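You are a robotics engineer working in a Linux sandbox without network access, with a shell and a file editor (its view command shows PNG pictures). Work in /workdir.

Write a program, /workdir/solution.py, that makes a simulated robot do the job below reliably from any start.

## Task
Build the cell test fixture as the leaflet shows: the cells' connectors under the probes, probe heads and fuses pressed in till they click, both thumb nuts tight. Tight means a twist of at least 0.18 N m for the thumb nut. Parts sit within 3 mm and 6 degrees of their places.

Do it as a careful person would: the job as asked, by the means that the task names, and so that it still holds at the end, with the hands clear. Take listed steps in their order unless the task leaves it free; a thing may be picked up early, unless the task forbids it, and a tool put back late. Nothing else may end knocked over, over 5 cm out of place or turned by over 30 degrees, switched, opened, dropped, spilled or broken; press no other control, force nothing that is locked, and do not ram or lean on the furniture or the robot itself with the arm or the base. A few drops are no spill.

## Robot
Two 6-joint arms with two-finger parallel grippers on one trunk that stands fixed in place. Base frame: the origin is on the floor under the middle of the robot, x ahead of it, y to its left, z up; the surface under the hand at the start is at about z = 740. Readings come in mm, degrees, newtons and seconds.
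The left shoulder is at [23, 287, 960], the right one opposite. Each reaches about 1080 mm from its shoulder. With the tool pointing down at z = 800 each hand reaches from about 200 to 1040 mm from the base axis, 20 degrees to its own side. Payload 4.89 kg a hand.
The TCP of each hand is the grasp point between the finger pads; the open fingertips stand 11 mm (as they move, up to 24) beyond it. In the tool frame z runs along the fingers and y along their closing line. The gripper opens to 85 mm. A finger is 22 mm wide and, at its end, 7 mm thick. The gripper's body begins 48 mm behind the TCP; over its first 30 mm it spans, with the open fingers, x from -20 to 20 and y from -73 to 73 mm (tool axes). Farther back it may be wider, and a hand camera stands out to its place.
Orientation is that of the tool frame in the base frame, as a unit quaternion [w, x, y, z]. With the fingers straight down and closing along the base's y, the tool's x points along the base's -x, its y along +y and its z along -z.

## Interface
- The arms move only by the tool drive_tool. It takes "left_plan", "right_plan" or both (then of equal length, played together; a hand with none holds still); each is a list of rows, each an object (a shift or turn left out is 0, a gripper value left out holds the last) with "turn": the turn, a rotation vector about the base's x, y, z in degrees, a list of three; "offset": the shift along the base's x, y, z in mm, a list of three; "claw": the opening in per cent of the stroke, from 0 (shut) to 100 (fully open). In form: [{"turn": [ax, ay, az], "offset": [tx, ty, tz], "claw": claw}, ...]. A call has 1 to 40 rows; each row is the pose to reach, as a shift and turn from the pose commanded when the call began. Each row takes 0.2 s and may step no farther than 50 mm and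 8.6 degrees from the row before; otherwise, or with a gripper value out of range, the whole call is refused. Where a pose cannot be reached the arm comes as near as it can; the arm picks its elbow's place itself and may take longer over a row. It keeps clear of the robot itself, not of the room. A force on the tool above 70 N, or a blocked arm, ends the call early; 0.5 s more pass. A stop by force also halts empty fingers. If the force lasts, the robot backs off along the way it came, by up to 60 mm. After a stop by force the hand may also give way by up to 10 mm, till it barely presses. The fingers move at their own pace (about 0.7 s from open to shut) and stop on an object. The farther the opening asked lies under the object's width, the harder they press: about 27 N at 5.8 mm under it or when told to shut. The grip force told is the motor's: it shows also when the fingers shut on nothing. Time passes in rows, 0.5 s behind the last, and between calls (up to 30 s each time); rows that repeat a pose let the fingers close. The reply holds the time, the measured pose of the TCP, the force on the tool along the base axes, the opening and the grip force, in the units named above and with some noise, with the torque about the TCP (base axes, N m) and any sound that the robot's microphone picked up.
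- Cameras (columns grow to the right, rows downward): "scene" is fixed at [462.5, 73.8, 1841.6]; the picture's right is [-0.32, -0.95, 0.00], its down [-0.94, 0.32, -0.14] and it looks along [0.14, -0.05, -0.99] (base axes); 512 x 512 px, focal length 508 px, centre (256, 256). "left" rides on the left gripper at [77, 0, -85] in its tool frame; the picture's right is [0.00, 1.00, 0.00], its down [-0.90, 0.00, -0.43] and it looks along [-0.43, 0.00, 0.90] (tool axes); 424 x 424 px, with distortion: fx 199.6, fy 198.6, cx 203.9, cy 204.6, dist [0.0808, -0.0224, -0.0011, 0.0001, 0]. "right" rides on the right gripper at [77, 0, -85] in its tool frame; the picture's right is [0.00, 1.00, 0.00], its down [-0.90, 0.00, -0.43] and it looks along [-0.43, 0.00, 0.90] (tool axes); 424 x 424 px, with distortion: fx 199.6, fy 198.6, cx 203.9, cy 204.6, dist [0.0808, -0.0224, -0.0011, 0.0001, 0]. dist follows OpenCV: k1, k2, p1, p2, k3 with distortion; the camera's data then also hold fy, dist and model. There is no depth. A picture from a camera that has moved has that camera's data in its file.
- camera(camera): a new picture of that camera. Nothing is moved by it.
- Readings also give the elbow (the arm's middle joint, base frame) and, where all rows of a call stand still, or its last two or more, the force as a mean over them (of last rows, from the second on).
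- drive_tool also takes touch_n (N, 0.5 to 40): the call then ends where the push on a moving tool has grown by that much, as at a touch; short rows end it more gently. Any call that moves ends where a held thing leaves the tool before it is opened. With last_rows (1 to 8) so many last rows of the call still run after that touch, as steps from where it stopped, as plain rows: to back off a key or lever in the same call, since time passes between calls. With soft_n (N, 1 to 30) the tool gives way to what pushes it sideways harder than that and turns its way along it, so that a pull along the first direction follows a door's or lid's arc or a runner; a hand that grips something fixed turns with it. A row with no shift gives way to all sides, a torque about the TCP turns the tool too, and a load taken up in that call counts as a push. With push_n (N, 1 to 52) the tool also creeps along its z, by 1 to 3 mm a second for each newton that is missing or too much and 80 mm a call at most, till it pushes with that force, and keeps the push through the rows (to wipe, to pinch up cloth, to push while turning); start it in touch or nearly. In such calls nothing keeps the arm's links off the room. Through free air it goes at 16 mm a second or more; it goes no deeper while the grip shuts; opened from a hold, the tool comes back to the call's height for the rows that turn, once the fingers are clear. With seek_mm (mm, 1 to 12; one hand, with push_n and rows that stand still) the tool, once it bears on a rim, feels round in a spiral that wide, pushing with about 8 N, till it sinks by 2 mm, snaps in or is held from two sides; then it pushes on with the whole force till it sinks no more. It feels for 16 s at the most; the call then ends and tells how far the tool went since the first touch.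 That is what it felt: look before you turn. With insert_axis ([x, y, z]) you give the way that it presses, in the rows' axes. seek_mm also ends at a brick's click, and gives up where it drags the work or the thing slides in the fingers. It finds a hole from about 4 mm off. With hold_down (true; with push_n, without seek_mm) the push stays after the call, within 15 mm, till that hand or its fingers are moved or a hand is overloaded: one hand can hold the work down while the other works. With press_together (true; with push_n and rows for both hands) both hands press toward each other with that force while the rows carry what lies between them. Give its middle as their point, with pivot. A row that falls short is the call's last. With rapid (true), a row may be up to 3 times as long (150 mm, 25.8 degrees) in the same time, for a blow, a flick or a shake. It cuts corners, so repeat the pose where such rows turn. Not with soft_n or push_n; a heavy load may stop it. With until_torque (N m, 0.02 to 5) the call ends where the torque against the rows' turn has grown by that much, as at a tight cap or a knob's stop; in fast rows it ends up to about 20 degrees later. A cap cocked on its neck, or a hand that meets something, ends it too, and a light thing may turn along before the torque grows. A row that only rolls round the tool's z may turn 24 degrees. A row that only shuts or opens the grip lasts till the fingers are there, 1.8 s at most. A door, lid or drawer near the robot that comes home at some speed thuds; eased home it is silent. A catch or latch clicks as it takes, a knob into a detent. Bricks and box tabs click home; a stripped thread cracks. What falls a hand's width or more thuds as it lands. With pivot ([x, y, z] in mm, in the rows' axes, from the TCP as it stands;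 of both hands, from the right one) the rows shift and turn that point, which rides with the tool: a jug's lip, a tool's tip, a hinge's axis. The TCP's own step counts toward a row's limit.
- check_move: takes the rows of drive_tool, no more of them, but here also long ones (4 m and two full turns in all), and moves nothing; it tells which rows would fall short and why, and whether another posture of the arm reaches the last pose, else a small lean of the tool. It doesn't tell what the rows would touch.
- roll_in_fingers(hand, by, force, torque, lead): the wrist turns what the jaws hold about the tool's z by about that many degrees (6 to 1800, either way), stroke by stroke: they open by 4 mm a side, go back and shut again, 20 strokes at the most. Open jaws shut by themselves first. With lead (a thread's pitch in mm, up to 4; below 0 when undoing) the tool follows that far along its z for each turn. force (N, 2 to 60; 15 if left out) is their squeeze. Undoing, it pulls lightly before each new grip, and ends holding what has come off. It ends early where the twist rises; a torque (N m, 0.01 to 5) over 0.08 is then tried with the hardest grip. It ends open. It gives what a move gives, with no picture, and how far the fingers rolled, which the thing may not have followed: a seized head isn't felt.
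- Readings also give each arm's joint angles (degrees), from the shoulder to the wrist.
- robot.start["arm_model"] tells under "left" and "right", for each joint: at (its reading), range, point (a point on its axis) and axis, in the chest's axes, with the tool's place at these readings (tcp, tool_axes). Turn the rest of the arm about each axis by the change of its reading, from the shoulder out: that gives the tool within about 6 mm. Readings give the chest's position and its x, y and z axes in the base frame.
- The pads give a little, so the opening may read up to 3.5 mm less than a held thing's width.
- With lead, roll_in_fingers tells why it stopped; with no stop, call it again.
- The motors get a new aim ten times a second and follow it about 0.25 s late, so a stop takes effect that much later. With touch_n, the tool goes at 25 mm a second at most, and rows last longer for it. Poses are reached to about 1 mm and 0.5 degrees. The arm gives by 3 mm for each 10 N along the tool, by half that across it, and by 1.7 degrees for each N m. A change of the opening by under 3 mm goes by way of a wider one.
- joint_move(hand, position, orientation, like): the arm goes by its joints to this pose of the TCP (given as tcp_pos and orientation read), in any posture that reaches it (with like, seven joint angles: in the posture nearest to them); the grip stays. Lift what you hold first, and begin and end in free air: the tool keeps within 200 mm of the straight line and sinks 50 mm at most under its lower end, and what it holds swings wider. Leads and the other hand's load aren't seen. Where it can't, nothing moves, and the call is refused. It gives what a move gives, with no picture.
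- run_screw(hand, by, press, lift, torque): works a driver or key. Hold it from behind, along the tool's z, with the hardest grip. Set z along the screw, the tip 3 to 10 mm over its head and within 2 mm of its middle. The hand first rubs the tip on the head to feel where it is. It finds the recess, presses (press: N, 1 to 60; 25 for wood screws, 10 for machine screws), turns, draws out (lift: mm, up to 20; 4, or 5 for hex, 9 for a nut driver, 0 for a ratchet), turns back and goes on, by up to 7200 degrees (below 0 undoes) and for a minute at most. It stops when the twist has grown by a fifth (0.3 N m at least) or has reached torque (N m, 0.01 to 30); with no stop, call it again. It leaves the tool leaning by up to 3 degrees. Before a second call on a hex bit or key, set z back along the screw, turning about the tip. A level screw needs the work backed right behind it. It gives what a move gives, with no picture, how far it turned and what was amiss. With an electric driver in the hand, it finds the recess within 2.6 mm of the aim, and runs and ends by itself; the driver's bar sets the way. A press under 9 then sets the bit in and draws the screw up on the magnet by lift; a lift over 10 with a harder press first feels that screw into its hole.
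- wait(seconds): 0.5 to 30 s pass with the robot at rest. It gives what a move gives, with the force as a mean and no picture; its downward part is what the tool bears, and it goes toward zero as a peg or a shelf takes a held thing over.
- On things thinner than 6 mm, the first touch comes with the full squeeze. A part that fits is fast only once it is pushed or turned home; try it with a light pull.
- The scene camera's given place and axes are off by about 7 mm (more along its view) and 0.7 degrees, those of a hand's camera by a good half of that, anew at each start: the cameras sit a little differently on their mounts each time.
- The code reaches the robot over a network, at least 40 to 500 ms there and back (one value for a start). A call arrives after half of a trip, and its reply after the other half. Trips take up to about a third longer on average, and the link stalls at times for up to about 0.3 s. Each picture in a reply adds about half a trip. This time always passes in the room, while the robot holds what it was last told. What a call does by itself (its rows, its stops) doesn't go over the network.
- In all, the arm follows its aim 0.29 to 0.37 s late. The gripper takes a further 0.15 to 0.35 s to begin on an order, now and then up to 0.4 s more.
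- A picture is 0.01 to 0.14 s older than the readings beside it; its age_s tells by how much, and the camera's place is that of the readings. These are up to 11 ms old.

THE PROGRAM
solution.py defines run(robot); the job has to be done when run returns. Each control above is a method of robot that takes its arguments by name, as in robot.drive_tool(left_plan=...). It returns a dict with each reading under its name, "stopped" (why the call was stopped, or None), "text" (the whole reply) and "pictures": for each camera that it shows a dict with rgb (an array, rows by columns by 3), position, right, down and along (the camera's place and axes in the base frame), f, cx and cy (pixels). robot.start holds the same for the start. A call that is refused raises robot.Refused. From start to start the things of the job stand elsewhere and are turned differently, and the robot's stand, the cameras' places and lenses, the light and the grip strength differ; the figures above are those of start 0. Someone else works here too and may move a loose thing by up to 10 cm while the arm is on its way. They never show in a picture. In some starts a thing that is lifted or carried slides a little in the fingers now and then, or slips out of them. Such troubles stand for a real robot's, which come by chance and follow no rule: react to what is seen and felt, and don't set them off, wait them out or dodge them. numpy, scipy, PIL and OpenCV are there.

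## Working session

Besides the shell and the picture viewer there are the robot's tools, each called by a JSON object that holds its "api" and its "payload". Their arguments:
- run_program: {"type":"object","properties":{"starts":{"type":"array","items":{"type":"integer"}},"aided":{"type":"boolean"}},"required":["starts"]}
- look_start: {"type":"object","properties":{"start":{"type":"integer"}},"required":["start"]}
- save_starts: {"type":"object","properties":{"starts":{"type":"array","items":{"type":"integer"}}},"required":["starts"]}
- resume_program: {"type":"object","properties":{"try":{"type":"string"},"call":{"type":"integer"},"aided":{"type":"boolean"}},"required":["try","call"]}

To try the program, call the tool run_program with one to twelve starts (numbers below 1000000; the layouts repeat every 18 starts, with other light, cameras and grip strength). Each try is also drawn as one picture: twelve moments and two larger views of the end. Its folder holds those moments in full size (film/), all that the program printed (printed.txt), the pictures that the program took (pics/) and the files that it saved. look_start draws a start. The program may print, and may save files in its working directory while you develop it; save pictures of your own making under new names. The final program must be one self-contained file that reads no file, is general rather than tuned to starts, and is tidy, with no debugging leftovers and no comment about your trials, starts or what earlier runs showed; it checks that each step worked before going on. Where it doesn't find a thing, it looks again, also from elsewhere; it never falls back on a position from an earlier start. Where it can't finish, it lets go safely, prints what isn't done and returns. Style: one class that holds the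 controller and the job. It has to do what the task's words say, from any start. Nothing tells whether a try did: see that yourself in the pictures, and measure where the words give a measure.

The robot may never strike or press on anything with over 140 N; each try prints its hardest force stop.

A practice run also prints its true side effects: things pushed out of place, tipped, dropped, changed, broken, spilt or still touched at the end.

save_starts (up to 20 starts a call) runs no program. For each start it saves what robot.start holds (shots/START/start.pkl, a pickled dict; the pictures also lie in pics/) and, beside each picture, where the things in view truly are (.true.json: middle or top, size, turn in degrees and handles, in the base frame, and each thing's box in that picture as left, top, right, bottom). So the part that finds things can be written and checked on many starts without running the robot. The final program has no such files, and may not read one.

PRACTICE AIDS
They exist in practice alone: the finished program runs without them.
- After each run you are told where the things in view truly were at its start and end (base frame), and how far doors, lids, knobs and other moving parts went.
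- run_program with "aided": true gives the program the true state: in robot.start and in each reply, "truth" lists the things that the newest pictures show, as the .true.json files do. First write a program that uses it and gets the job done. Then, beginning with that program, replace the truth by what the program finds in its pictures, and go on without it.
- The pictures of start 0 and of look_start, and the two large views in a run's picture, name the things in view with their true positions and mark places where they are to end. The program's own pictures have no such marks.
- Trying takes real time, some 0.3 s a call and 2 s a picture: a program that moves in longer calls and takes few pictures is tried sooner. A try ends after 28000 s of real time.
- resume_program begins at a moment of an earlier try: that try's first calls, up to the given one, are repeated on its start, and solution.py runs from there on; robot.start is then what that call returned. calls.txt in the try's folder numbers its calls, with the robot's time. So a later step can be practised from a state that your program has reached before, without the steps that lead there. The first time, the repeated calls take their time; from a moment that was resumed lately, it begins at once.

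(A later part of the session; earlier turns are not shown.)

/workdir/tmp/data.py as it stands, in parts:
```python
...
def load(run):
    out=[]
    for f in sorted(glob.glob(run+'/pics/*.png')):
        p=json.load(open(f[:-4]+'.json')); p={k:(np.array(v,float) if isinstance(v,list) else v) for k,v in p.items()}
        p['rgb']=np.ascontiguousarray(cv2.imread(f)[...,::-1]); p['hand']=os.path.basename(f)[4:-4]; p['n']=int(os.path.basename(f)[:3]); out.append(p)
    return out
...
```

```bash
cd /workdir && cat src/e_job.py; cat tmp/debug.py build.py tmp/show.sh tmp/lib.py tmp/data.py
```

```text
# ---------------------------------------------------------------- the job

# Each step: the kind of part, its seat on the base, and how far above the seat it first meets it.
STEPS = [
    (LONG_NEST, shift(-45, 9.5, PLATE), 7), (SHORT_NEST, shift(22.6, 24.5, PLATE), 7),
    (LONG_CELL, shift(-45, 9.5, PLATE + NEST_FLOOR) @ turn(z=90), 5),
    (SHORT_CELL, shift(22.6, 24.5, PLATE + NEST_FLOOR) @ turn(z=90), 5),
    *((SLEEVE, shift(side * POST_X, POST_Y, PLATE), 54) for side in SIGNS),
    (BAR, shift(0, POST_Y, PLATE + 26), 28),
    *((HEAD, shift(side * WINDOW_X, POST_Y, PLATE + 14), 22) for side in SIGNS),
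    *((BUSH, shift(side * POST_X, POST_Y, PLATE + 36), 18) for side in SIGNS),
    *((NUT, shift(side * POST_X, POST_Y, PLATE + 46), 8) for side in SIGNS),
    *((kind, shift(x, SOCKET_Y, SOCKET_TOP - 12), 12)
      for kind, x in zip((RED_FUSE, YELLOW_FUSE), SOCKET_XS)),
]
POCKET_XS = {HEAD.name: (-75, 25), RED_FUSE.name: (-25, 75), YELLOW_FUSE.name: (-25, 75)}
BENCH_MIDDLE, BENCH_SPAN = (720.0, 0.0), 640
NEAR_VIEWS = [(560, 430, 0), (560, 130, 0)]
FAR_VIEWS = [(820, 80, -90), (800, 400, 90), (740, 330, 0)]
FOUND = 0.3
STROKE = 85.0


class FixtureBuilder:
    """Drives the two arms, keeps track of the things on the table and builds the fixture."""

    def __init__(self, robot):
        self.robot = robot
        self.reading = robot.start
        chest = np.array(robot.start["chest position"])
        self.shoulders = {hand: chest + robot.start["arm_model"][hand]["point"][0] for hand in SIDES}
        self.aims = {hand: self.tool(hand) for hand in SIDES}
        self.mounts = {hand: np.zeros(6) for hand in SIDES}
        self.levels = dict.fromkeys(SIDES, 740.0)
        self.hand = "left"
        self.held = None
        self.views = []
        self.outline = None
        self.base, self.leaflet, self.holder, self.rest = (
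            SimpleNamespace(kind=kind, pose=None) for kind in (BASE, LEAFLET, HOLDER, CELL_REST))
        self.parts = [SimpleNamespace(kind=kind, pose=None, seat=seat, entry=entry, fitted=False)
                      for kind, seat, entry in STEPS]
        self.things = [self.base, self.leaflet, self.holder, self.rest, *self.parts]

    # ------------------------------------------------------------ readings and plain moves

    def tool(self, hand=None):
        hand = hand or self.hand
        pose = shift(*self.reading[f"{hand}_tcp_pos"])
        w, x, y, z = self.reading[f"{hand}_orientation"]
        pose[:3, :3] = Rotation.from_quat([x, y, z, w]).as_matrix()
        return pose

    def opening(self):
        return self.reading[f"{self.hand}_width"]

    def level(self):
        return self.levels[self.hand]

    def aim(self):
        """The best guess of the commanded pose: every move lands with a little scatter."""
        aim, tool = self.aims[self.hand], self.tool()
        return between(aim, tool, 0.5) if length((aim - tool)[:3, 3]) < 4 else tool

    def drive(self, rows, **options):
        self.reading = self.robot.drive_tool(**{f"{self.hand}_plan": rows}, **options)
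        return self.reading["stopped"]

    def arm(self, pose, hand=None):
        hand = hand or self.hand
        return arm_at(self.shoulders[hand], SIDES[hand], pose)

    def sweep(self, start, goal):
        """The poses of a straight move that keeps the wrist within its range."""
        one, two = (coordinates(pose, self.arm(pose).heading) for pose in (start, goal))
        step = two - one
        count = int(max(length(step[:3]) / 40, (length(step[3:5]) + abs(step[5])) / 7.5)) + 1
        return [tool_pose(one + step * (index + 1) / count) for index in range(count)]

    def move(self, goal, **options):
        """Goes straight to a pose. Gives the reason if it was stopped."""
        start = self.aim()
        poses = self.sweep(start, goal)
        for first in range(0, len(poses), 22):
            leg = poses[first:first + 22]
            stopped = self.drive([{"offset": (pose - start)[:3, 3].tolist(),
                                   "turn": turn_between(start, pose).tolist()}
                                  for pose in leg + leg[-1:]], **options)
            start = self.aims[self.hand] = self.tool() if stopped else leg[-1]
            if stopped:
                return stopped
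        return None

    def go(self, goal):
        stopped = self.move(goal)
        if stopped or length((self.tool() - goal)[:3, 3]) > 15:
            raise RuntimeError(f"a move fell short ({stopped})")

    def settle(self, goal, points, tolerance):
        """Repeats small moves till these points of the tool frame are where the goal has them."""
        for attempt in range(12):
            error = np.abs(carry(self.tool(), points) - carry(goal, points))
            limit = tolerance * (1 + attempt / 8)
            if length(error[:, :2]).max() < limit[0] and error[:, 2].max() < limit[1]:
                return None
            stopped = self.move(shift(z=limit[1] * 0.5 * (-1) ** attempt) @ goal, touch_n=6)
            if stopped:
                return stopped
        return None

    def grip(self, opening):
        self.drive([{"claw": float(np.clip(100 * opening / STROKE, 0, 100))}] * 2)

    def push(self, force, rows, **options):
        """Creeps straight down till the hand pushes with this force. Gives how far it went."""
        height = self.tool()[2, 3]
        self.drive([{"offset": [0, 0, 0]}] * rows, push_n=force, insert_axis=[0, 0, -1], **options)
        self.aims[self.hand] = self.tool()
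        return height - self.tool()[2, 3]

    # ------------------------------------------------------------ moves among the things

    def obstacles(self, *but):
        but += (self.held.part,) if self.held else ()
        return np.concatenate([np.zeros((0, 3))] + [
            carry(thing.pose, thing.kind.body) for thing in self.things
            if thing.pose is not None and not any(thing is other for other in but)])

    def clearance(self, pose, opening, points, hand=None):
        """How near the hand, its wrist and what it holds come to these points."""
        joints = self.arm(pose, hand).joints
        near = carry(inverse(pose), points)
        gaps = [distance(hand_shape(opening), near[length(near) < 170]),
                distance(CAMERA_SHAPE, near[near[:, 2] < -20]),
                joints[:, 2].min() - self.level() - JOINT_RADIUS,
                *(length(points - joint).min(initial=np.inf) - JOINT_RADIUS for joint in joints)]
        if self.held:
            near = carry(inverse(self.held.pose), near[length(near) < 170])
            gaps.append(distance(self.held.part.kind.blocks, near))
        return min(gaps)

    def reachable(self, pose):
        """The pose, drawn toward the shoulder as far as it is out of reach."""
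        for _ in range(40):
            if self.arm(pose).spare > -6:
                break
            inward = (self.shoulders[self.hand] - pose[:3, 3])[:2]
            pose = shift(*5 * inward / length(inward)) @ pose
        return pose

    def above(self, pose, opening=None):
        """The lowest pose over this one at which the hand and its load are well clear."""
        opening = self.opening() if opening is None else opening
        points = self.obstacles()
        lowest = carry(pose, [0, 0, fingertip(opening)])[2]
        if self.held:
            lowest = min(lowest, carry(pose @ self.held.pose, self.held.part.kind.body)[:, 2].min())
        for rise in max(0.0, self.level() + 55 - lowest) + np.arange(0, 200, 8):
            raised = self.reachable(shift(z=rise) @ pose)
            if self.clearance(raised, opening, points) > 16:
                return raised
        raise RuntimeError("no room for the hand")

    def rise(self):
        goal = self.above(self.tool())
        if length((goal - self.tool())[:3, 3]) > 5:
            self.go(goal)

    def travel(self, goal):
        """Goes from free air to free air, over or round what stands between."""
        start, points = self.tool(), self.obstacles()
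        floor = max(start[2, 3], goal[2, 3])
        for back, rise in product((0, 100, 200), (0, 25, 50, 80, 130)):
            ends = [self.reachable(shift(-back, 0, floor + rise - pose[2, 3]) @ pose)
                    for pose in (start, goal)]
            corners = [start, *ends, goal]
            if back + rise == 0 and abs(start[2, 3] - goal[2, 3]) < 25:
                corners = [start, goal]
            legs = [self.sweep(*pair) for pair in zip(corners, corners[1:])]
            if all(self.clearance(pose, self.opening(), points) > 12 for leg in legs for pose in leg[:-1]):
                for corner, following in zip(corners[1:], corners[2:] + [None]):
                    if following is None or min(length((corner - other)[:3, 3])
                                                for other in (self.tool(), following)) > 8:
                        self.go(corner)
                return
        raise RuntimeError("no free way for the hand")

    def park(self):
        self.rise()
        self.travel(shift(430, 480 * SIDES[self.hand], self.level() + 280) @ DOWN)

    def use(self, hand):
        if hand != self.hand:
            self.park()
            self.hand = hand

    # ------------------------------------------------------------ looking

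    def look(self):
        picture = self.robot.camera(camera=self.hand)["pictures"][self.hand]
        blockers = [(hand_shape(self.opening()), self.tool())]
        if self.held:
            blockers.append((self.held.part.kind.blocks, self.tool() @ self.held.pose))
        return make_view(picture, self.mounts[self.hand], blockers)

    def blockers(self, thing):
        """The shapes that may hide a thing, or be taken for it."""
        but = [thing, self.held.part] if self.held else [thing]
        if thing.kind in (LONG_CELL, SHORT_CELL):
            but.append(self.rest)
        return shapes_of(self.things, *but)

    def scan(self, spots):
        """Takes pictures of the table from above with both hands."""
        for hand in sorted(SIDES, key=lambda name: name != self.hand):
            self.use(hand)
            self.grip(STROKE)
            for x, y, yaw in spots:
                pose = shift(x, y * SIDES[hand], self.level() + 220) @ turn(z=yaw * SIDES[hand]) @ DOWN
                if self.clearance(pose, STROKE, self.obstacles()) > 30:
                    self.travel(self.reachable(pose))
                    self.views.append(self.look())
            spots = spots[::-1]

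    def spot(self, thing):
        """Looks for a thing all over the table in the pictures of the scans."""
        middle, span = np.array([*BENCH_MIDDLE, self.level()]), BENCH_SPAN
        if thing.kind in (LONG_CELL, SHORT_CELL):
            along = CELL_REST_X if thing.kind is LONG_CELL else -CELL_REST_X
            middle, span = carry(self.rest.pose, [along, 0, CELL_REST_TOP]), 25
        score, pose = search(thing.kind, np.eye(4), self.views, self.blockers(thing), middle, span,
                             self.outline)
        thing.pose = pose if score > FOUND else None

    def survey(self):
        self.hand = "right"
        self.park()
        self.hand = "left"
        middle = np.array([*BENCH_MIDDLE, self.level()])
        for spots in (NEAR_VIEWS, FAR_VIEWS):
            self.scan(spots)
            self.outline = table_outline(self.views, middle, BENCH_SPAN + 60)
            self.spot(self.leaflet)
        large = [self.base, self.holder, self.rest]
        large += [part for part in self.parts if part.kind.radius > 25]
        for thing in large:
            self.spot(thing)
        for hand in sorted(SIDES, key=lambda name: name != self.hand):
            self.use(hand)
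            self.calibrate()
        for kind in (HEAD, RED_FUSE, YELLOW_FUSE, SLEEVE, NUT, BUSH):
            for part in self.parts:
                if part.kind is kind:
                    self.spot(part)

    def free_spot(self, near, room, *but):
        """The place closest to near that has bare table all round it."""
        middle = np.array([*near[:2], self.level()])
        spots, maps = ground(self.views, ["table"], [], middle, 350, 5)
        free = np.uint8(maps["table"] > 0.8)
        for x, y, _ in (self.obstacles(*but) - spots[0, 0]) / 5:
            cv2.circle(free, (round(x), round(y)), 1, 0, -1)
        gaps = 5 * cv2.distanceTransform(np.pad(free, 1), cv2.DIST_L2, 5)[1:-1, 1:-1]
        cost = length(spots - middle) + 20 * np.maximum(room - gaps, 0)
        return spots[np.unravel_index(cost.argmin(), cost.shape)]

    def calibrate(self):
        """Feels the table's height, and measures how the hand's camera sits on its mount."""
        shoulder = self.shoulders[self.hand]
        sample = min((thing for thing in (self.base, self.holder) if thing.pose is not None),
                     key=lambda thing: length(thing.pose[:3, 3] - shoulder))
        place = sample.pose[:3, 3]
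        self.grip(0)
        self.travel(shift(*self.free_spot(place + 0.1 * (shoulder - place), 60)) @ shift(z=130) @ DOWN)
        self.go(shift(z=-75) @ self.tool())
        self.push(4, 40)
        if self.push(4, 6) > 1:
            raise RuntimeError("the table is not where it should be")
        self.levels[self.hand] = self.tool()[2, 3] - fingertip(0)
        self.go(shift(z=110) @ self.tool())
        self.grip(STROKE)
        views = []
        heading = self.arm(shift(*place) @ DOWN).heading
        for spin, height in ((-135, 130), (-45, 170), (45, 130), (135, 170)):
            pose = shift(*place[:2], self.level() + height) @ turn(z=heading + spin) @ DOWN
            self.travel(self.above(pose))
            views.append(self.look())
        near = [thing for thing in (self.base, self.holder, *self.parts) if thing.pose is not None
                and not thing.kind.by_outline and length(thing.pose[:3, 3] - place) < 220]
        for thing in near:
            thing.pose[2, 3] = self.level()
        fit_mount(near, views)
        self.views += views

    def find_near(self, thing, views, spans):
        """Finds a thing that stands upright round where it was. Tells whether it is there."""
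        for span in spans:
            score, pose = search(thing.kind, np.eye(4), views, self.blockers(thing),
                                 thing.pose[:3, 3], span, self.outline)
            if score > FOUND:
                pose, support = fit(thing.kind, pose, views, self.blockers(thing),
                                    [4, 4, 1.5, 0, 0, 8 if thing.kind.symmetry else 0])
                if support > 0.35:
                    self.update(thing, pose)
                    return True
        return False

    def update(self, thing, pose):
        if thing is self.base:
            for part in self.parts:
                if part.fitted:
                    part.pose = pose @ inverse(thing.pose) @ part.pose
        thing.pose = pose

    # ------------------------------------------------------------ choosing a grasp

    def strain(self, hand, pose, opening, points, rise):
< truncated lines 318-321 >
...)[5] - arm.heading)
        tilt = tilt_of(-pose[:3, 2])
        if spare < 0 or spin > 168 - 0.4 * tilt or tilt > 61 or abs(pose[2, 1]) > 0.25:
            return np.inf
        gap = self.clearance(shift(z=3) @ pose, opening, points, hand)
        if gap < 2:
            return np.inf
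        return tilt + 60 / gap + (spin / 60) ** 2 + max(0, 30 - spare) / 4

    def choose_move(self, part, targets, angles, entry):
        """The easiest way for one hand to take a part to one of the targets, or None."""
        points, moves = self.obstacles(part), []
        for hand, (direction, width), flip, angle in product(SIDES, part.kind.grips, (0, 180), angles):
            grasp = grasp_on(part.kind, direction + flip, width, angle, [part.pose, targets[0]])
            ends = [min(((self.strain(hand, pose @ grasp, width + extra, points, rise), index)
                         for index, pose in enumerate(poses)))
                    for poses, extra, rise in ((alike(part.kind, part.pose), 14, 50),
                                               (targets, 8, entry + 10))]
            cost = ends[0][0] + ends[1][0] + 5 * (width != part.kind.grips[0][1])
            moves.append(SimpleNamespace(
                cost=cost + 2 * (hand != self.hand), hand=hand, grasp=grasp, width=width,
                source=alike(part.kind, part.pose)[ends[0][1]], target=targets[ends[1][1]],
                entry=entry))
        best = min(moves, key=lambda move: move.cost)
        return best if best.cost < np.inf else None

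    def plan(self, part):
        """The next move for a part: to its seat if one hand can do that, else to a place between."""
        leans = (0,) if part.kind is NUT else (0, -10, 10, -20, 20)
        move = self.choose_move(part, alike(part.kind, self.base.pose @ part.seat), leans, part.entry)
        anchor = self.base
        if move is None:
            if part.kind.name in POCKET_XS:
                anchor, depth = self.holder, part.kind.blocks[0].foot
                places = [anchor.pose @ shift(x, 0, HOLDER.height - depth)
                          for x in POCKET_XS[part.kind.name]]
                targets = alike(part.kind, min(places, key=lambda pose: abs(pose[1, 3])))
            else:
                anchor, depth = None, 0
                place = self.free_spot(np.array([560, 0]), part.kind.radius + 50, part)
                targets = [shift(*place) @ turn(z=yaw) for yaw in range(0, 360, 30)]
            move = self.choose_move(part, targets, range(-40, 41, 10), depth)
        if move is None:
            raise RuntimeError("no hand can take it")
        move.part, move.anchor = part, anchor
        if anchor:
            move.target = inverse(anchor.pose) @ move.target
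        return move

    # ------------------------------------------------------------ taking and putting

    def two_looks(self, hover):
        """Pictures from beside a pose and from the pose itself, where the hand then stays."""
        points, views = self.obstacles(), []
        for offset in ((-70, 0), (0, 70), (0, -70), (60, 0)):
            aside = shift(z=30) @ hover @ shift(*offset)
            if self.arm(aside).spare > 0 and self.clearance(aside, self.opening(), points) > 16:
                self.travel(aside)
                views.append(self.look())
                break
        self.travel(hover)
        return views + [self.look()]

    def take(self, move):
        part, kind = move.part, move.part.kind
        self.use(move.hand)
        self.grip(STROKE)
        views = self.two_looks(self.above(move.source @ move.grasp))
        if not self.find_near(part, views[-1:], (20, 130)):
            raise RuntimeError("it is not where it was")
        if length((part.pose - move.source)[:3, 3]) < 8:
            part.pose = fit(kind, part.pose, views, self.blockers(part),
                            [2, 2, 1.5, 0, 0, 4 if kind.symmetry else 0], (3, 2, 1.5))[0]
        source = min(alike(kind, part.pose), key=lambda pose: length(turn_between(pose, move.source)))
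        if not kind.symmetry:
            source = shift(*(part.pose - move.source)[:3, 3]) @ move.source
        if length((source - move.source)[:3, 3]) > 8:
            return False
        goal = source @ move.grasp
        self.grip(move.width + 14)
        self.go(shift(z=kind.height - kind.low + 8) @ goal)
        self.move(shift(z=2) @ goal, touch_n=6)
        self.settle(goal, np.array([[0, 0, 20]]), np.array([0.9, 0.7]))
        if self.tool()[2, 3] > goal[2, 3] + 3:
            raise RuntimeError("something is in the fingers' way")
        self.grip(0)
        if not -4.5 < self.opening() - move.width < 2.5:
            raise RuntimeError("the fingers did not close on it")
        pose = inverse(move.grasp)
        pose[[0, 2], 3] = (inverse(self.tool()) @ source)[[0, 2], 3]
        self.held = SimpleNamespace(part=part, pose=pose, width=self.opening())
        self.rise()
        return True

    def check_hold(self, view):
        """Measures how the part now sits between the fingers."""
        held, tool = self.held, self.tool()
        if self.opening() < held.width - 4:
            raise RuntimeError("it slipped out")
        own = SimpleNamespace(**{**vars(view), "blockers": view.blockers[:1]})
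        axes = tool.copy()
        pose, support = fit(held.part.kind, tool @ held.pose, [own], [],
                            [1.5, 0.5, 0.5, 0, 2, 0.7 if held.part.kind.symmetry else 0], axes=axes)
        if support > 0.5:
            held.pose = inverse(tool) @ pose

    def put(self, move):
        part, anchor, held = move.part, move.anchor, self.held
        self.check_hold(self.look())

        def goal():
            return (anchor.pose @ move.target if anchor else move.target) @ inverse(held.pose)

        self.travel(self.above(goal()))
        views = [self.look()]
        self.check_hold(views[-1])
        if anchor:
            if not self.find_near(anchor, views, (20, 130)):
                raise RuntimeError(f"the {anchor.kind.name} is not where it was")
        self.go(shift(z=move.entry + 8) @ goal())
        views.append(self.look())
        self.check_hold(views[-1])
        if anchor:
            self.update(anchor, fit(anchor.kind, anchor.pose, views[-1:], self.blockers(anchor),
                                    [1, 1, 0.5, 0, 0, 0.5], (2, 1.5))[0])
        self.settle(shift(z=move.entry + 4) @ goal(), carry(held.pose, part.kind.body),
                    np.array([0.5, 2.0]))
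        self.push(5, int(move.entry / 1.2) + 12 if move.entry < 30 else 40)
        self.push(8, 10)
        if anchor is self.base and part.kind in (HEAD, RED_FUSE, YELLOW_FUSE):
            for force in (15, 25, 35):
                self.push(force, 8)
                if "click" in self.reading["text"]:
                    break
        if anchor is self.base and part.kind is NUT:
            for _ in range(4):
                self.reading = self.robot.roll_in_fingers(hand=self.hand, by=1800, torque=0.26, lead=1.25)
                if "twist" in self.reading["text"]:
                    break
            self.aims[self.hand] = self.tool()
        part.pose = goal() @ held.pose
        part.fitted = anchor is self.base
        self.grip(move.width + 8)
        self.held = None
        self.go(shift(z=part.kind.height + 5) @ self.tool())
        self.rise()

    def install(self, part):
        for _ in range(4):
            move = self.plan(part)
            if self.take(move):
                self.put(move)
            if part.fitted:
                return
        raise RuntimeError("it would not go in")

    def build(self):
        self.survey()
        for part in self.parts:
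            self.install(part)
        self.park()


def run(robot):
    FixtureBuilder(robot).build()
import pickle as _pk, traceback as _tb, time as _tm
_LOG = open('log.txt', 'w'); _FITS = []
NAMES={'base':'fixture base','long nest':'long cell nest','short nest':'short cell nest','long cell':'long reference cell','short cell':'short reference cell','sleeve':'spacer sleeve','bar':'probe bar','bush':'clamp bush','red fuse':'red fuse plug','yellow fuse':'yellow fuse plug'}
def _log(*a): print(*a, file=_LOG, flush=True)
def _r(v, n=1): return ','.join(f'{x:.{n}f}' for x in np.ravel(v))
def _p(p): return 'None' if p is None else f'({_r(p[:3,3])} y{yaw_of(p):.1f} t{tilt_of(p[:3,2]):.1f})'
class _Proxy:
    def __init__(s, r): s.r = r; s.start = r.start; s.Refused = r.Refused; s.n = 0; s.truth = []; s.b = None; s.keys = set(r.start)
    def __getattr__(s, name):
        f = getattr(s.r, name)
        def call(**k):
            o = f(**k); s.n += 1; h = s.b.hand
            if name == 'camera':
                s.truth = o.get('truth', []); return o
            opts = {a: b for a, b in k.items() if 'plan' not in a and a not in('insert_axis','hand')}
            rows = k.get(h + '_plan', [{}])
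            new = {a: b for a, b in o.items() if a not in s.keys and a != 'truth' and 'allow' not in a}
            extra = [l for l in o['text'].split('\n') if not l.startswith(('clock', 'left_', 'right_', 'chest', 'left joints', 'right joints'))]
            _log(f"  #{s.n} {h[0]} {name[:4]} n{len(rows)}", 'claw%.0f' % rows[-1]['claw'] if 'claw' in rows[-1] else _r(rows[-1].get('offset', [])), opts or '', '->', _r(o[h + '_tcp_pos']), 'F', _r(o[h + '_force']), 'T', _r(o[h + '_wrist_torque'], 2), 'w', o[h + '_width'], o[h + '_grasp_force'], ' | '.join(extra))
            return o
        return call
def _true(kind, pose):
    c = [t for t in _R.truth if t['name'] == NAMES.get(kind.name, kind.name)]
    if not c or pose is None: return ''
    mid = carry(pose, [0, 0, kind.height / 2]); t = min(c, key=lambda t: length(np.array(t['centre']) - mid))
    return f"err {_r(mid - t['centre'])} yaw {wrapped((yaw_of(pose) - t['yaw']) * 360 / kind.symmetry) * kind.symmetry / 360 if kind.symmetry else 0:.1f} tilt {t['tilt']}"
_fit0, _search0, _view0 = fit, search, make_view
def make_view(*a):
    v = _view0(*a); v.n = _R.n; v.hand = _R.b.hand; return v
def fit(kind, pose, views, blockers, spread, *a, **k):
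    out, sup = _fit0(kind, pose, views, blockers, spread, *a, **k)
    tool = _R.b.tool(); held = _R.b.held and _R.b.held.part.kind is kind and not blockers
    d = (out - pose)[:3, 3]
    _log(f"    {'HOLD' if held else 'fit'} {kind.name} v{[v.n for v in views]} {_p(out)} sup {sup:.2f} d(tool) {_r(d @ tool[:3, :3], 2)} rot {_r(turn_between(pose, out) @ tool[:3, :3])}", _true(kind, out))
    _FITS.append(dict(kind=kind.name, start=pose, out=out, sup=sup, held=bool(held), tool=tool, spread=spread, blockers=[([tuple(b) for b in B], P) for B, P in blockers], views=[dict(n=v.n, hand=v.hand, mount=v.mount.copy(), blockers=[([tuple(b) for b in B], P) for B, P in v.blockers]) for v in views]))
    return out, sup
def search(kind, stance, views, blockers, middle, span, *a, **k):
    sc, pose = _search0(kind, stance, views, blockers, middle, span, *a, **k)
    _log(f"    search {kind.name} span {span} {sc:.2f} {_p(pose)}"); return sc, pose
def _wrap(name, before=None, after=None):
    f = getattr(FixtureBuilder, name, None)
    if f is None: return
    def g(s, *a, **k):
        if before: _log(before(s, *a))
        try: o = f(s, *a, **k)
        except RuntimeError as e:
            _log(f'!! {name}: {e}'); raise
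        if after: _log(after(s, o, *a))
        return o
    setattr(FixtureBuilder, name, g)
_wrap('install', lambda s, p: f'== {p.kind.name} at #{_R.n} t={s.reading["clock"]}')
_wrap('plan', None, lambda s, m, *a: f'  PLAN {m.hand} cost {m.cost:.0f} w {m.width} lean {tilt_of(-m.grasp[:3,2]):.0f} to {m.anchor.kind.name if m.anchor else "table"} {_p(m.target)} from {_p(m.source)}')
_wrap('calibrate', None, lambda s, o: f'  CAL {s.hand} level {s.level():.2f} mount {_r(s.mounts[s.hand], 2)}')
_wrap('put', lambda s, m: '  PUT', None)
_run0 = run
def run(robot):
    global _R
    _R = _Proxy(robot); init = FixtureBuilder.__init__
    def keep(s, r): _R.b = s; init(s, r)
    FixtureBuilder.__init__ = keep
    t = _tm.process_time()
    try: _run0(_R)
    except Exception: _log(_tb.format_exc()); print(_tb.format_exc()[-400:])
    _log(f'END calls {_R.n} cpu {_tm.process_time() - t:.0f}')
    _pk.dump(_FITS, open('fits.pkl', 'wb'))
import sys,glob
src='\n\n'.join(open(f).read() for f in sorted(glob.glob('/workdir/src/*.py')))
for extra in sys.argv[1:]: src+='\n\n'+open(f'/workdir/tmp/{extra}.py').read()
open('/workdir/solution.py','w').write(src)
#!/bin/bash
# compact log: drops plain free moves
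awk -v from="${2:-==}" 'index($0,from){on=1} on' $1/log.txt | grep -vE '^  #[0-9]+ . driv n[0-9]+ (-?[0-9.,-]+|claw100)  -> .* [0-9.]+ $' | grep -vE "touch_n.* [0-9.]+ $" | sed -e 's/ T [-0-9.,]* w/ w/' -e 's/0.0,0.0,0.0 //' -e 's/ t0.0)/)/g' -e 's/ tilt 0$//' | cut -c1-${3:-170}
import sys,pickle,time; sys.path[:0]=['/workdir/tmp']
import glob as _g
exec('\n\n'.join(open(f).read() for f in sorted(_g.glob('/workdir/src/*.py'))))
from data import *
CAM=np.array([[0,-.9031,-.4295,77],[1,0,0,0],[0,-.4295,.9031,-85],[0,0,0,1.]])
def mk(p,mount,w=85):
    v=make_view(p,mount,[]); v.tool=v.given@inverse(CAM); v.blockers=[(hand_shape(w),v.tool)]; return v
def sheet(ims,n,out='/workdir/tmp/a.png'):
    h=max(i.shape[0] for i in ims); w=max(i.shape[1] for i in ims)
    ims=[np.pad(i,((0,h-i.shape[0]),(0,w-i.shape[1]),(0,0))) for i in ims]
    while len(ims)%n: ims.append(np.zeros_like(ims[0]))
    cv2.imwrite(out,np.vstack([np.hstack(ims[i:i+n]) for i in range(0,len(ims),n)]).astype(np.uint8)[...,::-1])
def draw(view,tr,pose,z=4,pad=8):
    uv=project(view,carry(pose,tr.points)); lo=np.maximum(uv.min(0)-pad,0).astype(int); hi=(uv.max(0)+pad).astype(int)
    im=cv2.resize(view.rgb[lo[1]:hi[1],lo[0]:hi[0]].astype(np.uint8),None,fx=z,fy=z,interpolation=cv2.INTER_CUBIC)
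    for a,b in zip(uv,tr.pixels):
        cv2.circle(im,tuple(((b-lo+.5)*z-.5).round().astype(int).tolist()),1,(255,0,0),-1)
        cv2.circle(im,tuple(((a-lo+.5)*z-.5).round().astype(int).tolist()),1,(0,255,0),-1)
    return im
NAMES={'base':'fixture base','long nest':'long cell nest','short nest':'short cell nest','long cell':'long reference cell','short cell':'short reference cell','sleeve':'spacer sleeve','bar':'probe bar','bush':'clamp bush','red fuse':'red fuse plug','yellow fuse':'yellow fuse plug'}
import json,glob,cv2,numpy as np,os,re
def load(run):
    out=[]
    for f in sorted(glob.glob(run+'/pics/*.png')):
        p=json.load(open(f[:-4]+'.json')); p={k:(np.array(v,float) if isinstance(v,list) else v) for k,v in p.items()}
        p['rgb']=np.ascontiguousarray(cv2.imread(f)[...,::-1]); p['hand']=os.path.basename(f)[4:-4]; p['n']=int(os.path.basename(f)[:3]); out.append(p)
    return out
def truth(start):
    T={}
    for c in ['scene','left','right']:
        for t in json.load(open(f'/workdir/shots/{start%18}/pics/000_{c}.true.json'))['things']:
            T[(t['name'],tuple(t['centre']))]=t
    return list(T.values())
```

```bash
cd /workdir && sed -n 312,326p src/e_job.py; ls runs/010_start3; tail -60 runs/010_start3/log.txt | cut -c1-220; cat shots/3/pics/000_scene.true.json | python3 -c "
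import json,sys
for t in json.load(sys.stdin)['things']: print(t)"
```

```text
                    part.pose = pose @ inverse(thing.pose) @ part.pose
        thing.pose = pose

    # ------------------------------------------------------------ choosing a grasp

    def strain(self, hand, pose, opening, points, rise):
        """What speaks against working at this tool pose; infinite where it cannot be done."""
        arm = self.arm(pose, hand)
        spare = min(arm.spare, self.arm(shift(z=rise) @ pose, hand).spare)
        spin = abs(coordinates(pose, arm.heading)[5] - arm.heading)
        tilt = tilt_of(-pose[:3, 2])
        if spare < 0 or spin > 168 - 0.4 * tilt or tilt > 61 or abs(pose[2, 1]) > 0.25:
            return np.inf
        gap = self.clearance(shift(z=3) @ pose, opening, points, hand)
        if gap < 2:
calls.txt
film
film.png
fits.pkl
log.txt
pics
printed.txt
solution.py
  #210 r driv n2 -0.3,0.1,-30.0 {'touch_n': 6} -> 766.7,-163.2,778.6 F 0.3,0.1,-0.3 T -0.03,0.03,0.00 w 32.2 0.1 
  #211 r driv n2 -0.5,-0.3,-1.7 {'touch_n': 6} -> 766.3,-164.2,777.7 F 0.5,-0.4,0.9 T -0.01,-0.02,-0.01 w 32.2 0.0 
  #212 r driv n2 -0.3,0.2,-1.2 {'touch_n': 6} -> 765.2,-164.7,776.0 F -0.1,0.2,-0.7 T 0.00,0.03,-0.01 w 32.2 0.0 
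  #213 r driv n2 claw0  -> 765.2,-164.6,776.3 F -0.4,-0.1,-0.2 T 0.06,-0.04,0.01 w 17.0 37.9 
  #214 r driv n3 -0.2,-0.4,54.7  -> 765.1,-167.4,830.1 F 0.6,-0.2,-0.8 T -0.01,-0.01,0.04 w 17.0 38.0 
  PUT
    HOLD sleeve v[215] (765.9,-168.0,794.2 y0.0 t0.9) sup 0.95 d(tool) -0.35,-0.60,0.06 rot -0.0,-0.9,-0.0 err 0.7,-1.0,0.2 yaw 0.0 tilt 1
  #216 r driv n3 -0.1,-1.4,40.5  -> 767.2,-167.4,870.8 F 0.1,-0.7,-1.2 T 0.00,0.02,-0.01 w 17.0 37.9 
  #217 r driv n7 -70.6,216.9,0.1  -> 695.9,50.7,868.8 F 0.5,0.6,0.3 T 0.00,0.00,0.00 w 17.0 37.9 
    HOLD sleeve v[218] (695.9,49.6,832.8 y30.3 t0.1) sup 0.81 d(tool) 0.83,-0.32,0.09 rot -0.0,0.2,-0.0 err 0.9,-0.4,-0.2 yaw 0.0 tilt 1
    search base span 20 0.73 (652.7,138.5,739.8 y-89.6 t0.0)
    fit base v[218] (652.5,138.6,739.9 y-89.6 t0.0) sup 0.85 d(tool) 0.08,0.21,-0.14 rot 0.0,0.0,-0.0 err -0.5,-1.4,-0.1 yaw 0.4 tilt 0
  #219 r driv n2 -0.1,-0.2,-14.0  -> 695.4,51.3,855.7 F 0.5,0.0,-0.2 T -0.02,-0.04,0.01 w 17.0 37.8 
    HOLD sleeve v[220] (695.1,50.1,819.7 y30.7 t0.3) sup 0.90 d(tool) 0.30,0.11,0.03 rot -0.0,0.2,-0.0 err 0.1,-0.8,-0.3 yaw 0.0 tilt 1
    fit base v[220] (652.2,138.6,739.9 y-89.6 t0.0) sup 0.83 d(tool) 0.25,0.12,-0.04 rot 0.0,-0.0,-0.0 err -0.8,-1.4,-0.1 yaw 0.4 tilt 0
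  #221 r driv n2 0.1,-0.7,-2.8 {'touch_n': 6} -> 695.7,50.6,853.9 F 0.2,0.3,0.2 T 0.04,0.03,0.00 w 17.0 38.1 
  #222 r driv n2 -0.1,-0.3,-2.6 {'touch_n': 6} -> 696.2,50.1,851.8 F 0.1,0.2,-0.8 T 0.00,-0.05,-0.04 w 17.0 37.4 
  #223 r driv n2 -0.3,-0.1,1.9 {'touch_n': 6} -> 696.1,50.2,853.9 F 0.2,-0.2,-0.9 T 0.02,0.00,-0.01 w 17.0 37.5 
  #224 r driv n2 -0.3,-0.1,-3.0 {'touch_n': 6} -> 695.7,51.1,850.6 F 0.7,0.8,0.1 T -0.03,-0.01,0.02 w 17.0 37.6 
  #225 r driv n2 -0.1,-0.6,2.9 {'touch_n': 6} -> 695.6,49.4,853.8 F -0.3,0.8,-0.5 T 0.03,0.02,0.01 w 17.0 37.7 
  #226 r driv n40 0.0,0.0,0.0 {'push_n': 5} -> 695.5,49.7,794.3 F -2.0,-0.6,5.9 T -0.06,0.05,-0.01 w 17.0 37.7 
  #227 r driv n10 0.0,0.0,0.0 {'push_n': 8} -> 695.6,49.7,794.3 F -0.6,0.5,7.8 T -0.01,-0.05,0.01 w 17.0 38.0 
  #228 r driv n2 claw31  -> 695.6,49.7,794.3 F -0.8,0.4,-0.7 T -0.02,0.00,-0.03 w 25.5 0.0 
  #229 r driv n2 0.0,0.0,31.0  -> 695.2,49.0,821.6 F -0.4,0.3,-0.3 T -0.01,0.03,-0.01 w 25.5 0.1 
  #230 r driv n2 -0.2,-0.4,30.1  -> 695.5,48.8,852.4 F 0.2,-0.8,-0.7 T -0.05,0.01,0.03 w 25.5 0.1 
== sleeve at #230 t=582.5
  PLAN left cost 16 w 18 lean 0 to base (-90.0,42.5,18.0 y30.0 t0.0) from (723.6,-8.3,740.1 y-60.0 t0.0)
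  #231 r driv n6 0.1,-0.1,167.1  -> 694.6,46.8,1016.8 F 0.1,-0.4,0.0 T 0.02,0.02,0.01 w 25.5 0.1 
  #232 r driv n16 -265.0,-527.8,1.6  -> 427.4,-480.4,1021.1 F 0.0,-0.3,-0.1 T 0.01,-0.02,0.00 w 25.5 0.1 
  #233 l driv n2 claw100  -> 429.8,479.4,1022.0 F 0.3,0.0,0.3 T -0.01,0.00,0.01 w 85.4 0.1 
  #234 l driv n17 328.7,-548.6,1.0  -> 758.6,-70.0,1026.8 F 0.2,-0.2,0.5 T -0.01,0.01,0.03 w 85.4 0.0 
  #235 l driv n6 -0.0,1.1,-191.2  -> 760.3,-68.4,834.3 F -0.3,-0.7,0.2 T -0.02,-0.04,-0.02 w 85.4 0.1 
  #237 l driv n3 -35.9,60.4,-0.7  -> 724.3,-7.2,834.9 F 0.3,0.3,-0.8 T 0.04,-0.01,-0.01 w 85.4 0.0 
  #238 l driv n2 -0.4,-0.5,-29.0  -> 725.1,-7.0,805.1 F -0.5,-0.7,1.0 T -0.01,-0.06,0.03 w 85.4 0.0 
    search sleeve span 20 0.50 (727.1,-16.8,740.1 y0.0 t0.0)
    fit sleeve v[239] (726.5,-15.5,740.1 y-0.0 t0.0) sup 0.16 d(tool) 1.43,0.14,-0.04 rot 0.0,0.0,0.0 err 4.5,-7.5,0.1 yaw 0.0 tilt 0
    search sleeve span 130 0.50 (727.1,-16.8,740.1 y0.0 t0.0)
    fit sleeve v[239] (726.5,-15.5,740.1 y-0.0 t0.0) sup 0.16 d(tool) 1.43,0.14,-0.04 rot 0.0,0.0,0.0 err 4.5,-7.5,0.1 yaw 0.0 tilt 0
!! install: it is not where it was
Traceback (most recent call last):
  File "solution.py", line 1185, in run
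    try: _run0(_R)
         ~~~~~^^^^
  File "solution.py", line 1121, in run
    FixtureBuilder(robot).build()
    ~~~~~~~~~~~~~~~~~~~~~~~~~~~^^
  File "solution.py", line 1116, in build
    self.install(part)
    ~~~~~~~~~~~~^^^^^^
  File "solution.py", line 1168, in g
    try: o = f(s, *a, **k)
             ~^^^^^^^^^^^^
  File "solution.py", line 1107, in install
    if self.take(move):
       ~~~~~~~~~^^^^^^
  File "solution.py", line 1026, in take
    raise RuntimeError("it is not where it was")
RuntimeError: it is not where it was

END calls 239 cpu 277
{'name': 'fixture base', 'centre': [653.0, 140.0, 776.0], 'size': [220.0, 135.0, 72.0], 'yaw': -90.0, 'tilt': 0, 'foot_top_z': [740.0, 812.0], 'box': [195, 162, 308, 271]}
{'name': 'long cell nest', 'centre': [595.0, 436.0, 747.0], 'size': [48.0, 99.0, 14.0], 'yaw': -167.0, 'tilt': 0, 'foot_top_z': [740.0, 754.0], 'box': [132, 139, 166, 164]}
{'name': 'long reference cell', 'centre': [768.0, 454.0, 756.0], 'size': [88.0, 37.0, 5.0], 'yaw': -10.0, 'tilt': 0, 'foot_top_z': [754.0, 759.0], 'box': [205, 78, 216, 93]}
{'name': 'short cell nest', 'centre': [471.0, 149.0, 747.0], 'size': [49.0, 69.0, 14.0], 'yaw': -21.0, 'tilt': 0, 'foot_top_z': [740.0, 754.0], 'box': [169, 247, 202, 286]}
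{'name': 'short reference cell', 'centre': [753.0, 369.0, 756.0], 'size': [58.0, 38.0, 5.0], 'yaw': -10.0, 'tilt': 0, 'foot_top_z': [754.0, 759.0], 'box': [210, 107, 230, 125]}
{'name': 'probe bar', 'centre': [765.0, 134.0, 749.0], 'size': [208.0, 28.0, 18.0], 'yaw': -85.0, 'tilt': 0, 'foot_top_z': [740.0, 758.0], 'box': [251, 153, 330, 220]}
{'name': 'spacer sleeve', 'centre': [765.0, -163.0, 753.0], 'size': [18.0, 18.0, 26.0], 'yaw': 71.0, 'tilt': 0, 'foot_top_z': [740.0, 766.0], 'box': [382, 272, 393, 284]}
{'name': 'clamp bush', 'centre': [687.0, -50.0, 745.0], 'size': [22.0, 22.0, 10.0], 'yaw': 170.0, 'tilt': 0, 'foot_top_z': [740.0, 750.0], 'box': [318, 260, 329, 272]}
{'name': 'spacer sleeve', 'centre': [722.0, -8.0, 753.0], 'size': [18.0, 18.0, 26.0], 'yaw': -170.0, 'tilt': 0, 'foot_top_z': [740.0, 766.0], 'box': [317, 235, 326, 247]}
{'name': 'clamp bush', 'centre': [918.0, -86.0, 745.0], 'size': [22.0, 22.0, 10.0], 'yaw': -15.0, 'tilt': 0, 'foot_top_z': [740.0, 750.0], 'box': [404, 204, 415, 215]}
{'name': 'thumb nut', 'centre': [738.0, -229.0, 750.0], 'size': [28.0, 28.0, 21.0], 'yaw': -29.0, 'tilt': 0, 'foot_top_z': [740.0, 761.0], 'box': [395, 302, 410, 316]}
{'name': 'probe head', 'centre': [477.0, 44.0, 759.0], 'size': [26.0, 20.0, 38.0], 'yaw': 11.0, 'tilt': 0, 'foot_top_z': [740.0, 778.0], 'box': [213, 288, 227, 304]}
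{'name': 'thumb nut', 'centre': [455.0, -166.0, 750.0], 'size': [28.0, 28.0, 21.0], 'yaw': 160.0, 'tilt': 0, 'foot_top_z': [740.0, 761.0], 'box': [275, 373, 289, 387]}
{'name': 'probe head', 'centre': [719.0, -112.0, 759.0], 'size': [26.0, 20.0, 38.0], 'yaw': -43.0, 'tilt': 0, 'foot_top_z': [740.0, 778.0], 'box': [349, 268, 363, 279]}
{'name': 'red fuse plug', 'centre': [645.0, -39.0, 755.0], 'size': [26.0, 12.0, 30.0], 'yaw': 57.0, 'tilt': 0, 'foot_top_z': [740.0, 770.0], 'box': [302, 266, 310, 280]}
{'name': 'yellow fuse plug', 'centre': [580.0, -283.0, 755.0], 'size': [26.0, 12.0, 30.0], 'yaw': -143.0, 'tilt': 0, 'foot_top_z': [740.0, 770.0], 'box': [364, 373, 372, 387]}
```

View /workdir/runs/010_start3/pics/239_left.png

```text
The path /workdir/runs/010_start3/pics/239_left.png does not exist. Please provide a valid path.
```

View /workdir/start0/pics/000_scene.png

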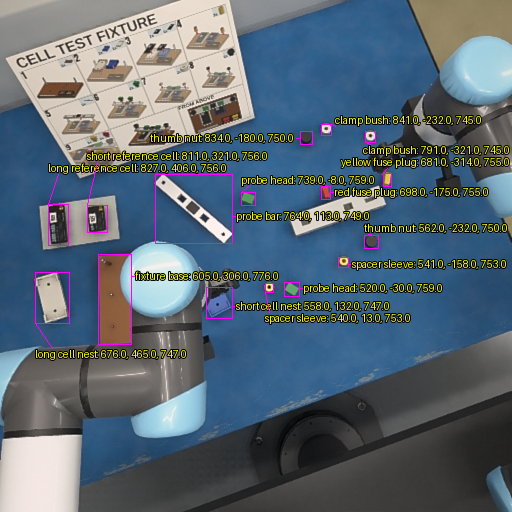

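```bash
cd /workdir && ls runs/010_start3/pics | grep png | tr '\n' ' '; tail -5 runs/010_start3/calls.txt; cat runs/010_start3/printed.txt | tail -20
```

```text
000_left.png 000_right.png 000_scene.png 007_left.png 009_left.png 017_right.png 019_right.png 023_right.png 027_right.png 030_right.png 037_left.png 040_left.png 044_left.png 058_left.png 061_left.png 063_left.png 066_left.png 082_right.png 084_right.png 086_right.png 089_right.png 096_left.png 100_left.png 108_left.png 112_left.png 115_left.png 128_left.png 131_left.png 137_left.png 140_left.png 145_left.png 148_left.png 158_left.png 160_left.png 163_left.png 176_left.png 179_left.png 186_left.png 191_left.png 194_left.png 209_left.png 212_left.png 219_left.png 223_left.png 226_left.png 239_right.png 242_right.png 250_right.png 253_right.png 256_right.png 273_left.png 276_left.png 235 605.0 s drive_tool
236 605.1 s camera
237 606.6 s drive_tool
238 607.8 s drive_tool
239 607.8 s camera
^
  File "solution.py", line 1116, in build
    self.install(part)
    ~~~~~~~~~~~~^^^^^^
  File "solution.py", line 1168, in g
    try: o = f(s, *a, **k)
             ~^^^^^^^^^^^^
  File "solution.py", line 1107, in install
    if self.take(move):
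       ~~~~~~~~~^^^^^^
  File "solution.py", line 1026, in take
    raise RuntimeError("it is not where it was")
RuntimeError: it is not where it was
```

```bash
cd /workdir && cat > tmp/v.py <<'E'
import sys; sys.path.insert(0,'/workdir/tmp')
import cv2,numpy as np,glob
# v.py RUN n1 n2 ... : contact sheet of pictures (by picture file number)
run=sys.argv[1]; ims=[]
for n in sys.argv[2:]:
    f=glob.glob(f'{run}/pics/{int(n):03d}_*.png')[0]; im=cv2.imread(f); im=cv2.resize(im,(636,636),interpolation=cv2.INTER_CUBIC); cv2.putText(im,n,(5,20),0,0.7,(0,0,255),2); ims.append(im)
k=2 if len(ims)<5 else 3
while len(ims)%k: ims.append(ims[0]*0)
cv2.imwrite('/workdir/tmp/a.png',np.vstack([np.hstack(ims[i:i+k]) for i in range(0,len(ims),k)]))
E
python3 tmp/v.py runs/010_start3 273 276
```

```text
(no output)
```

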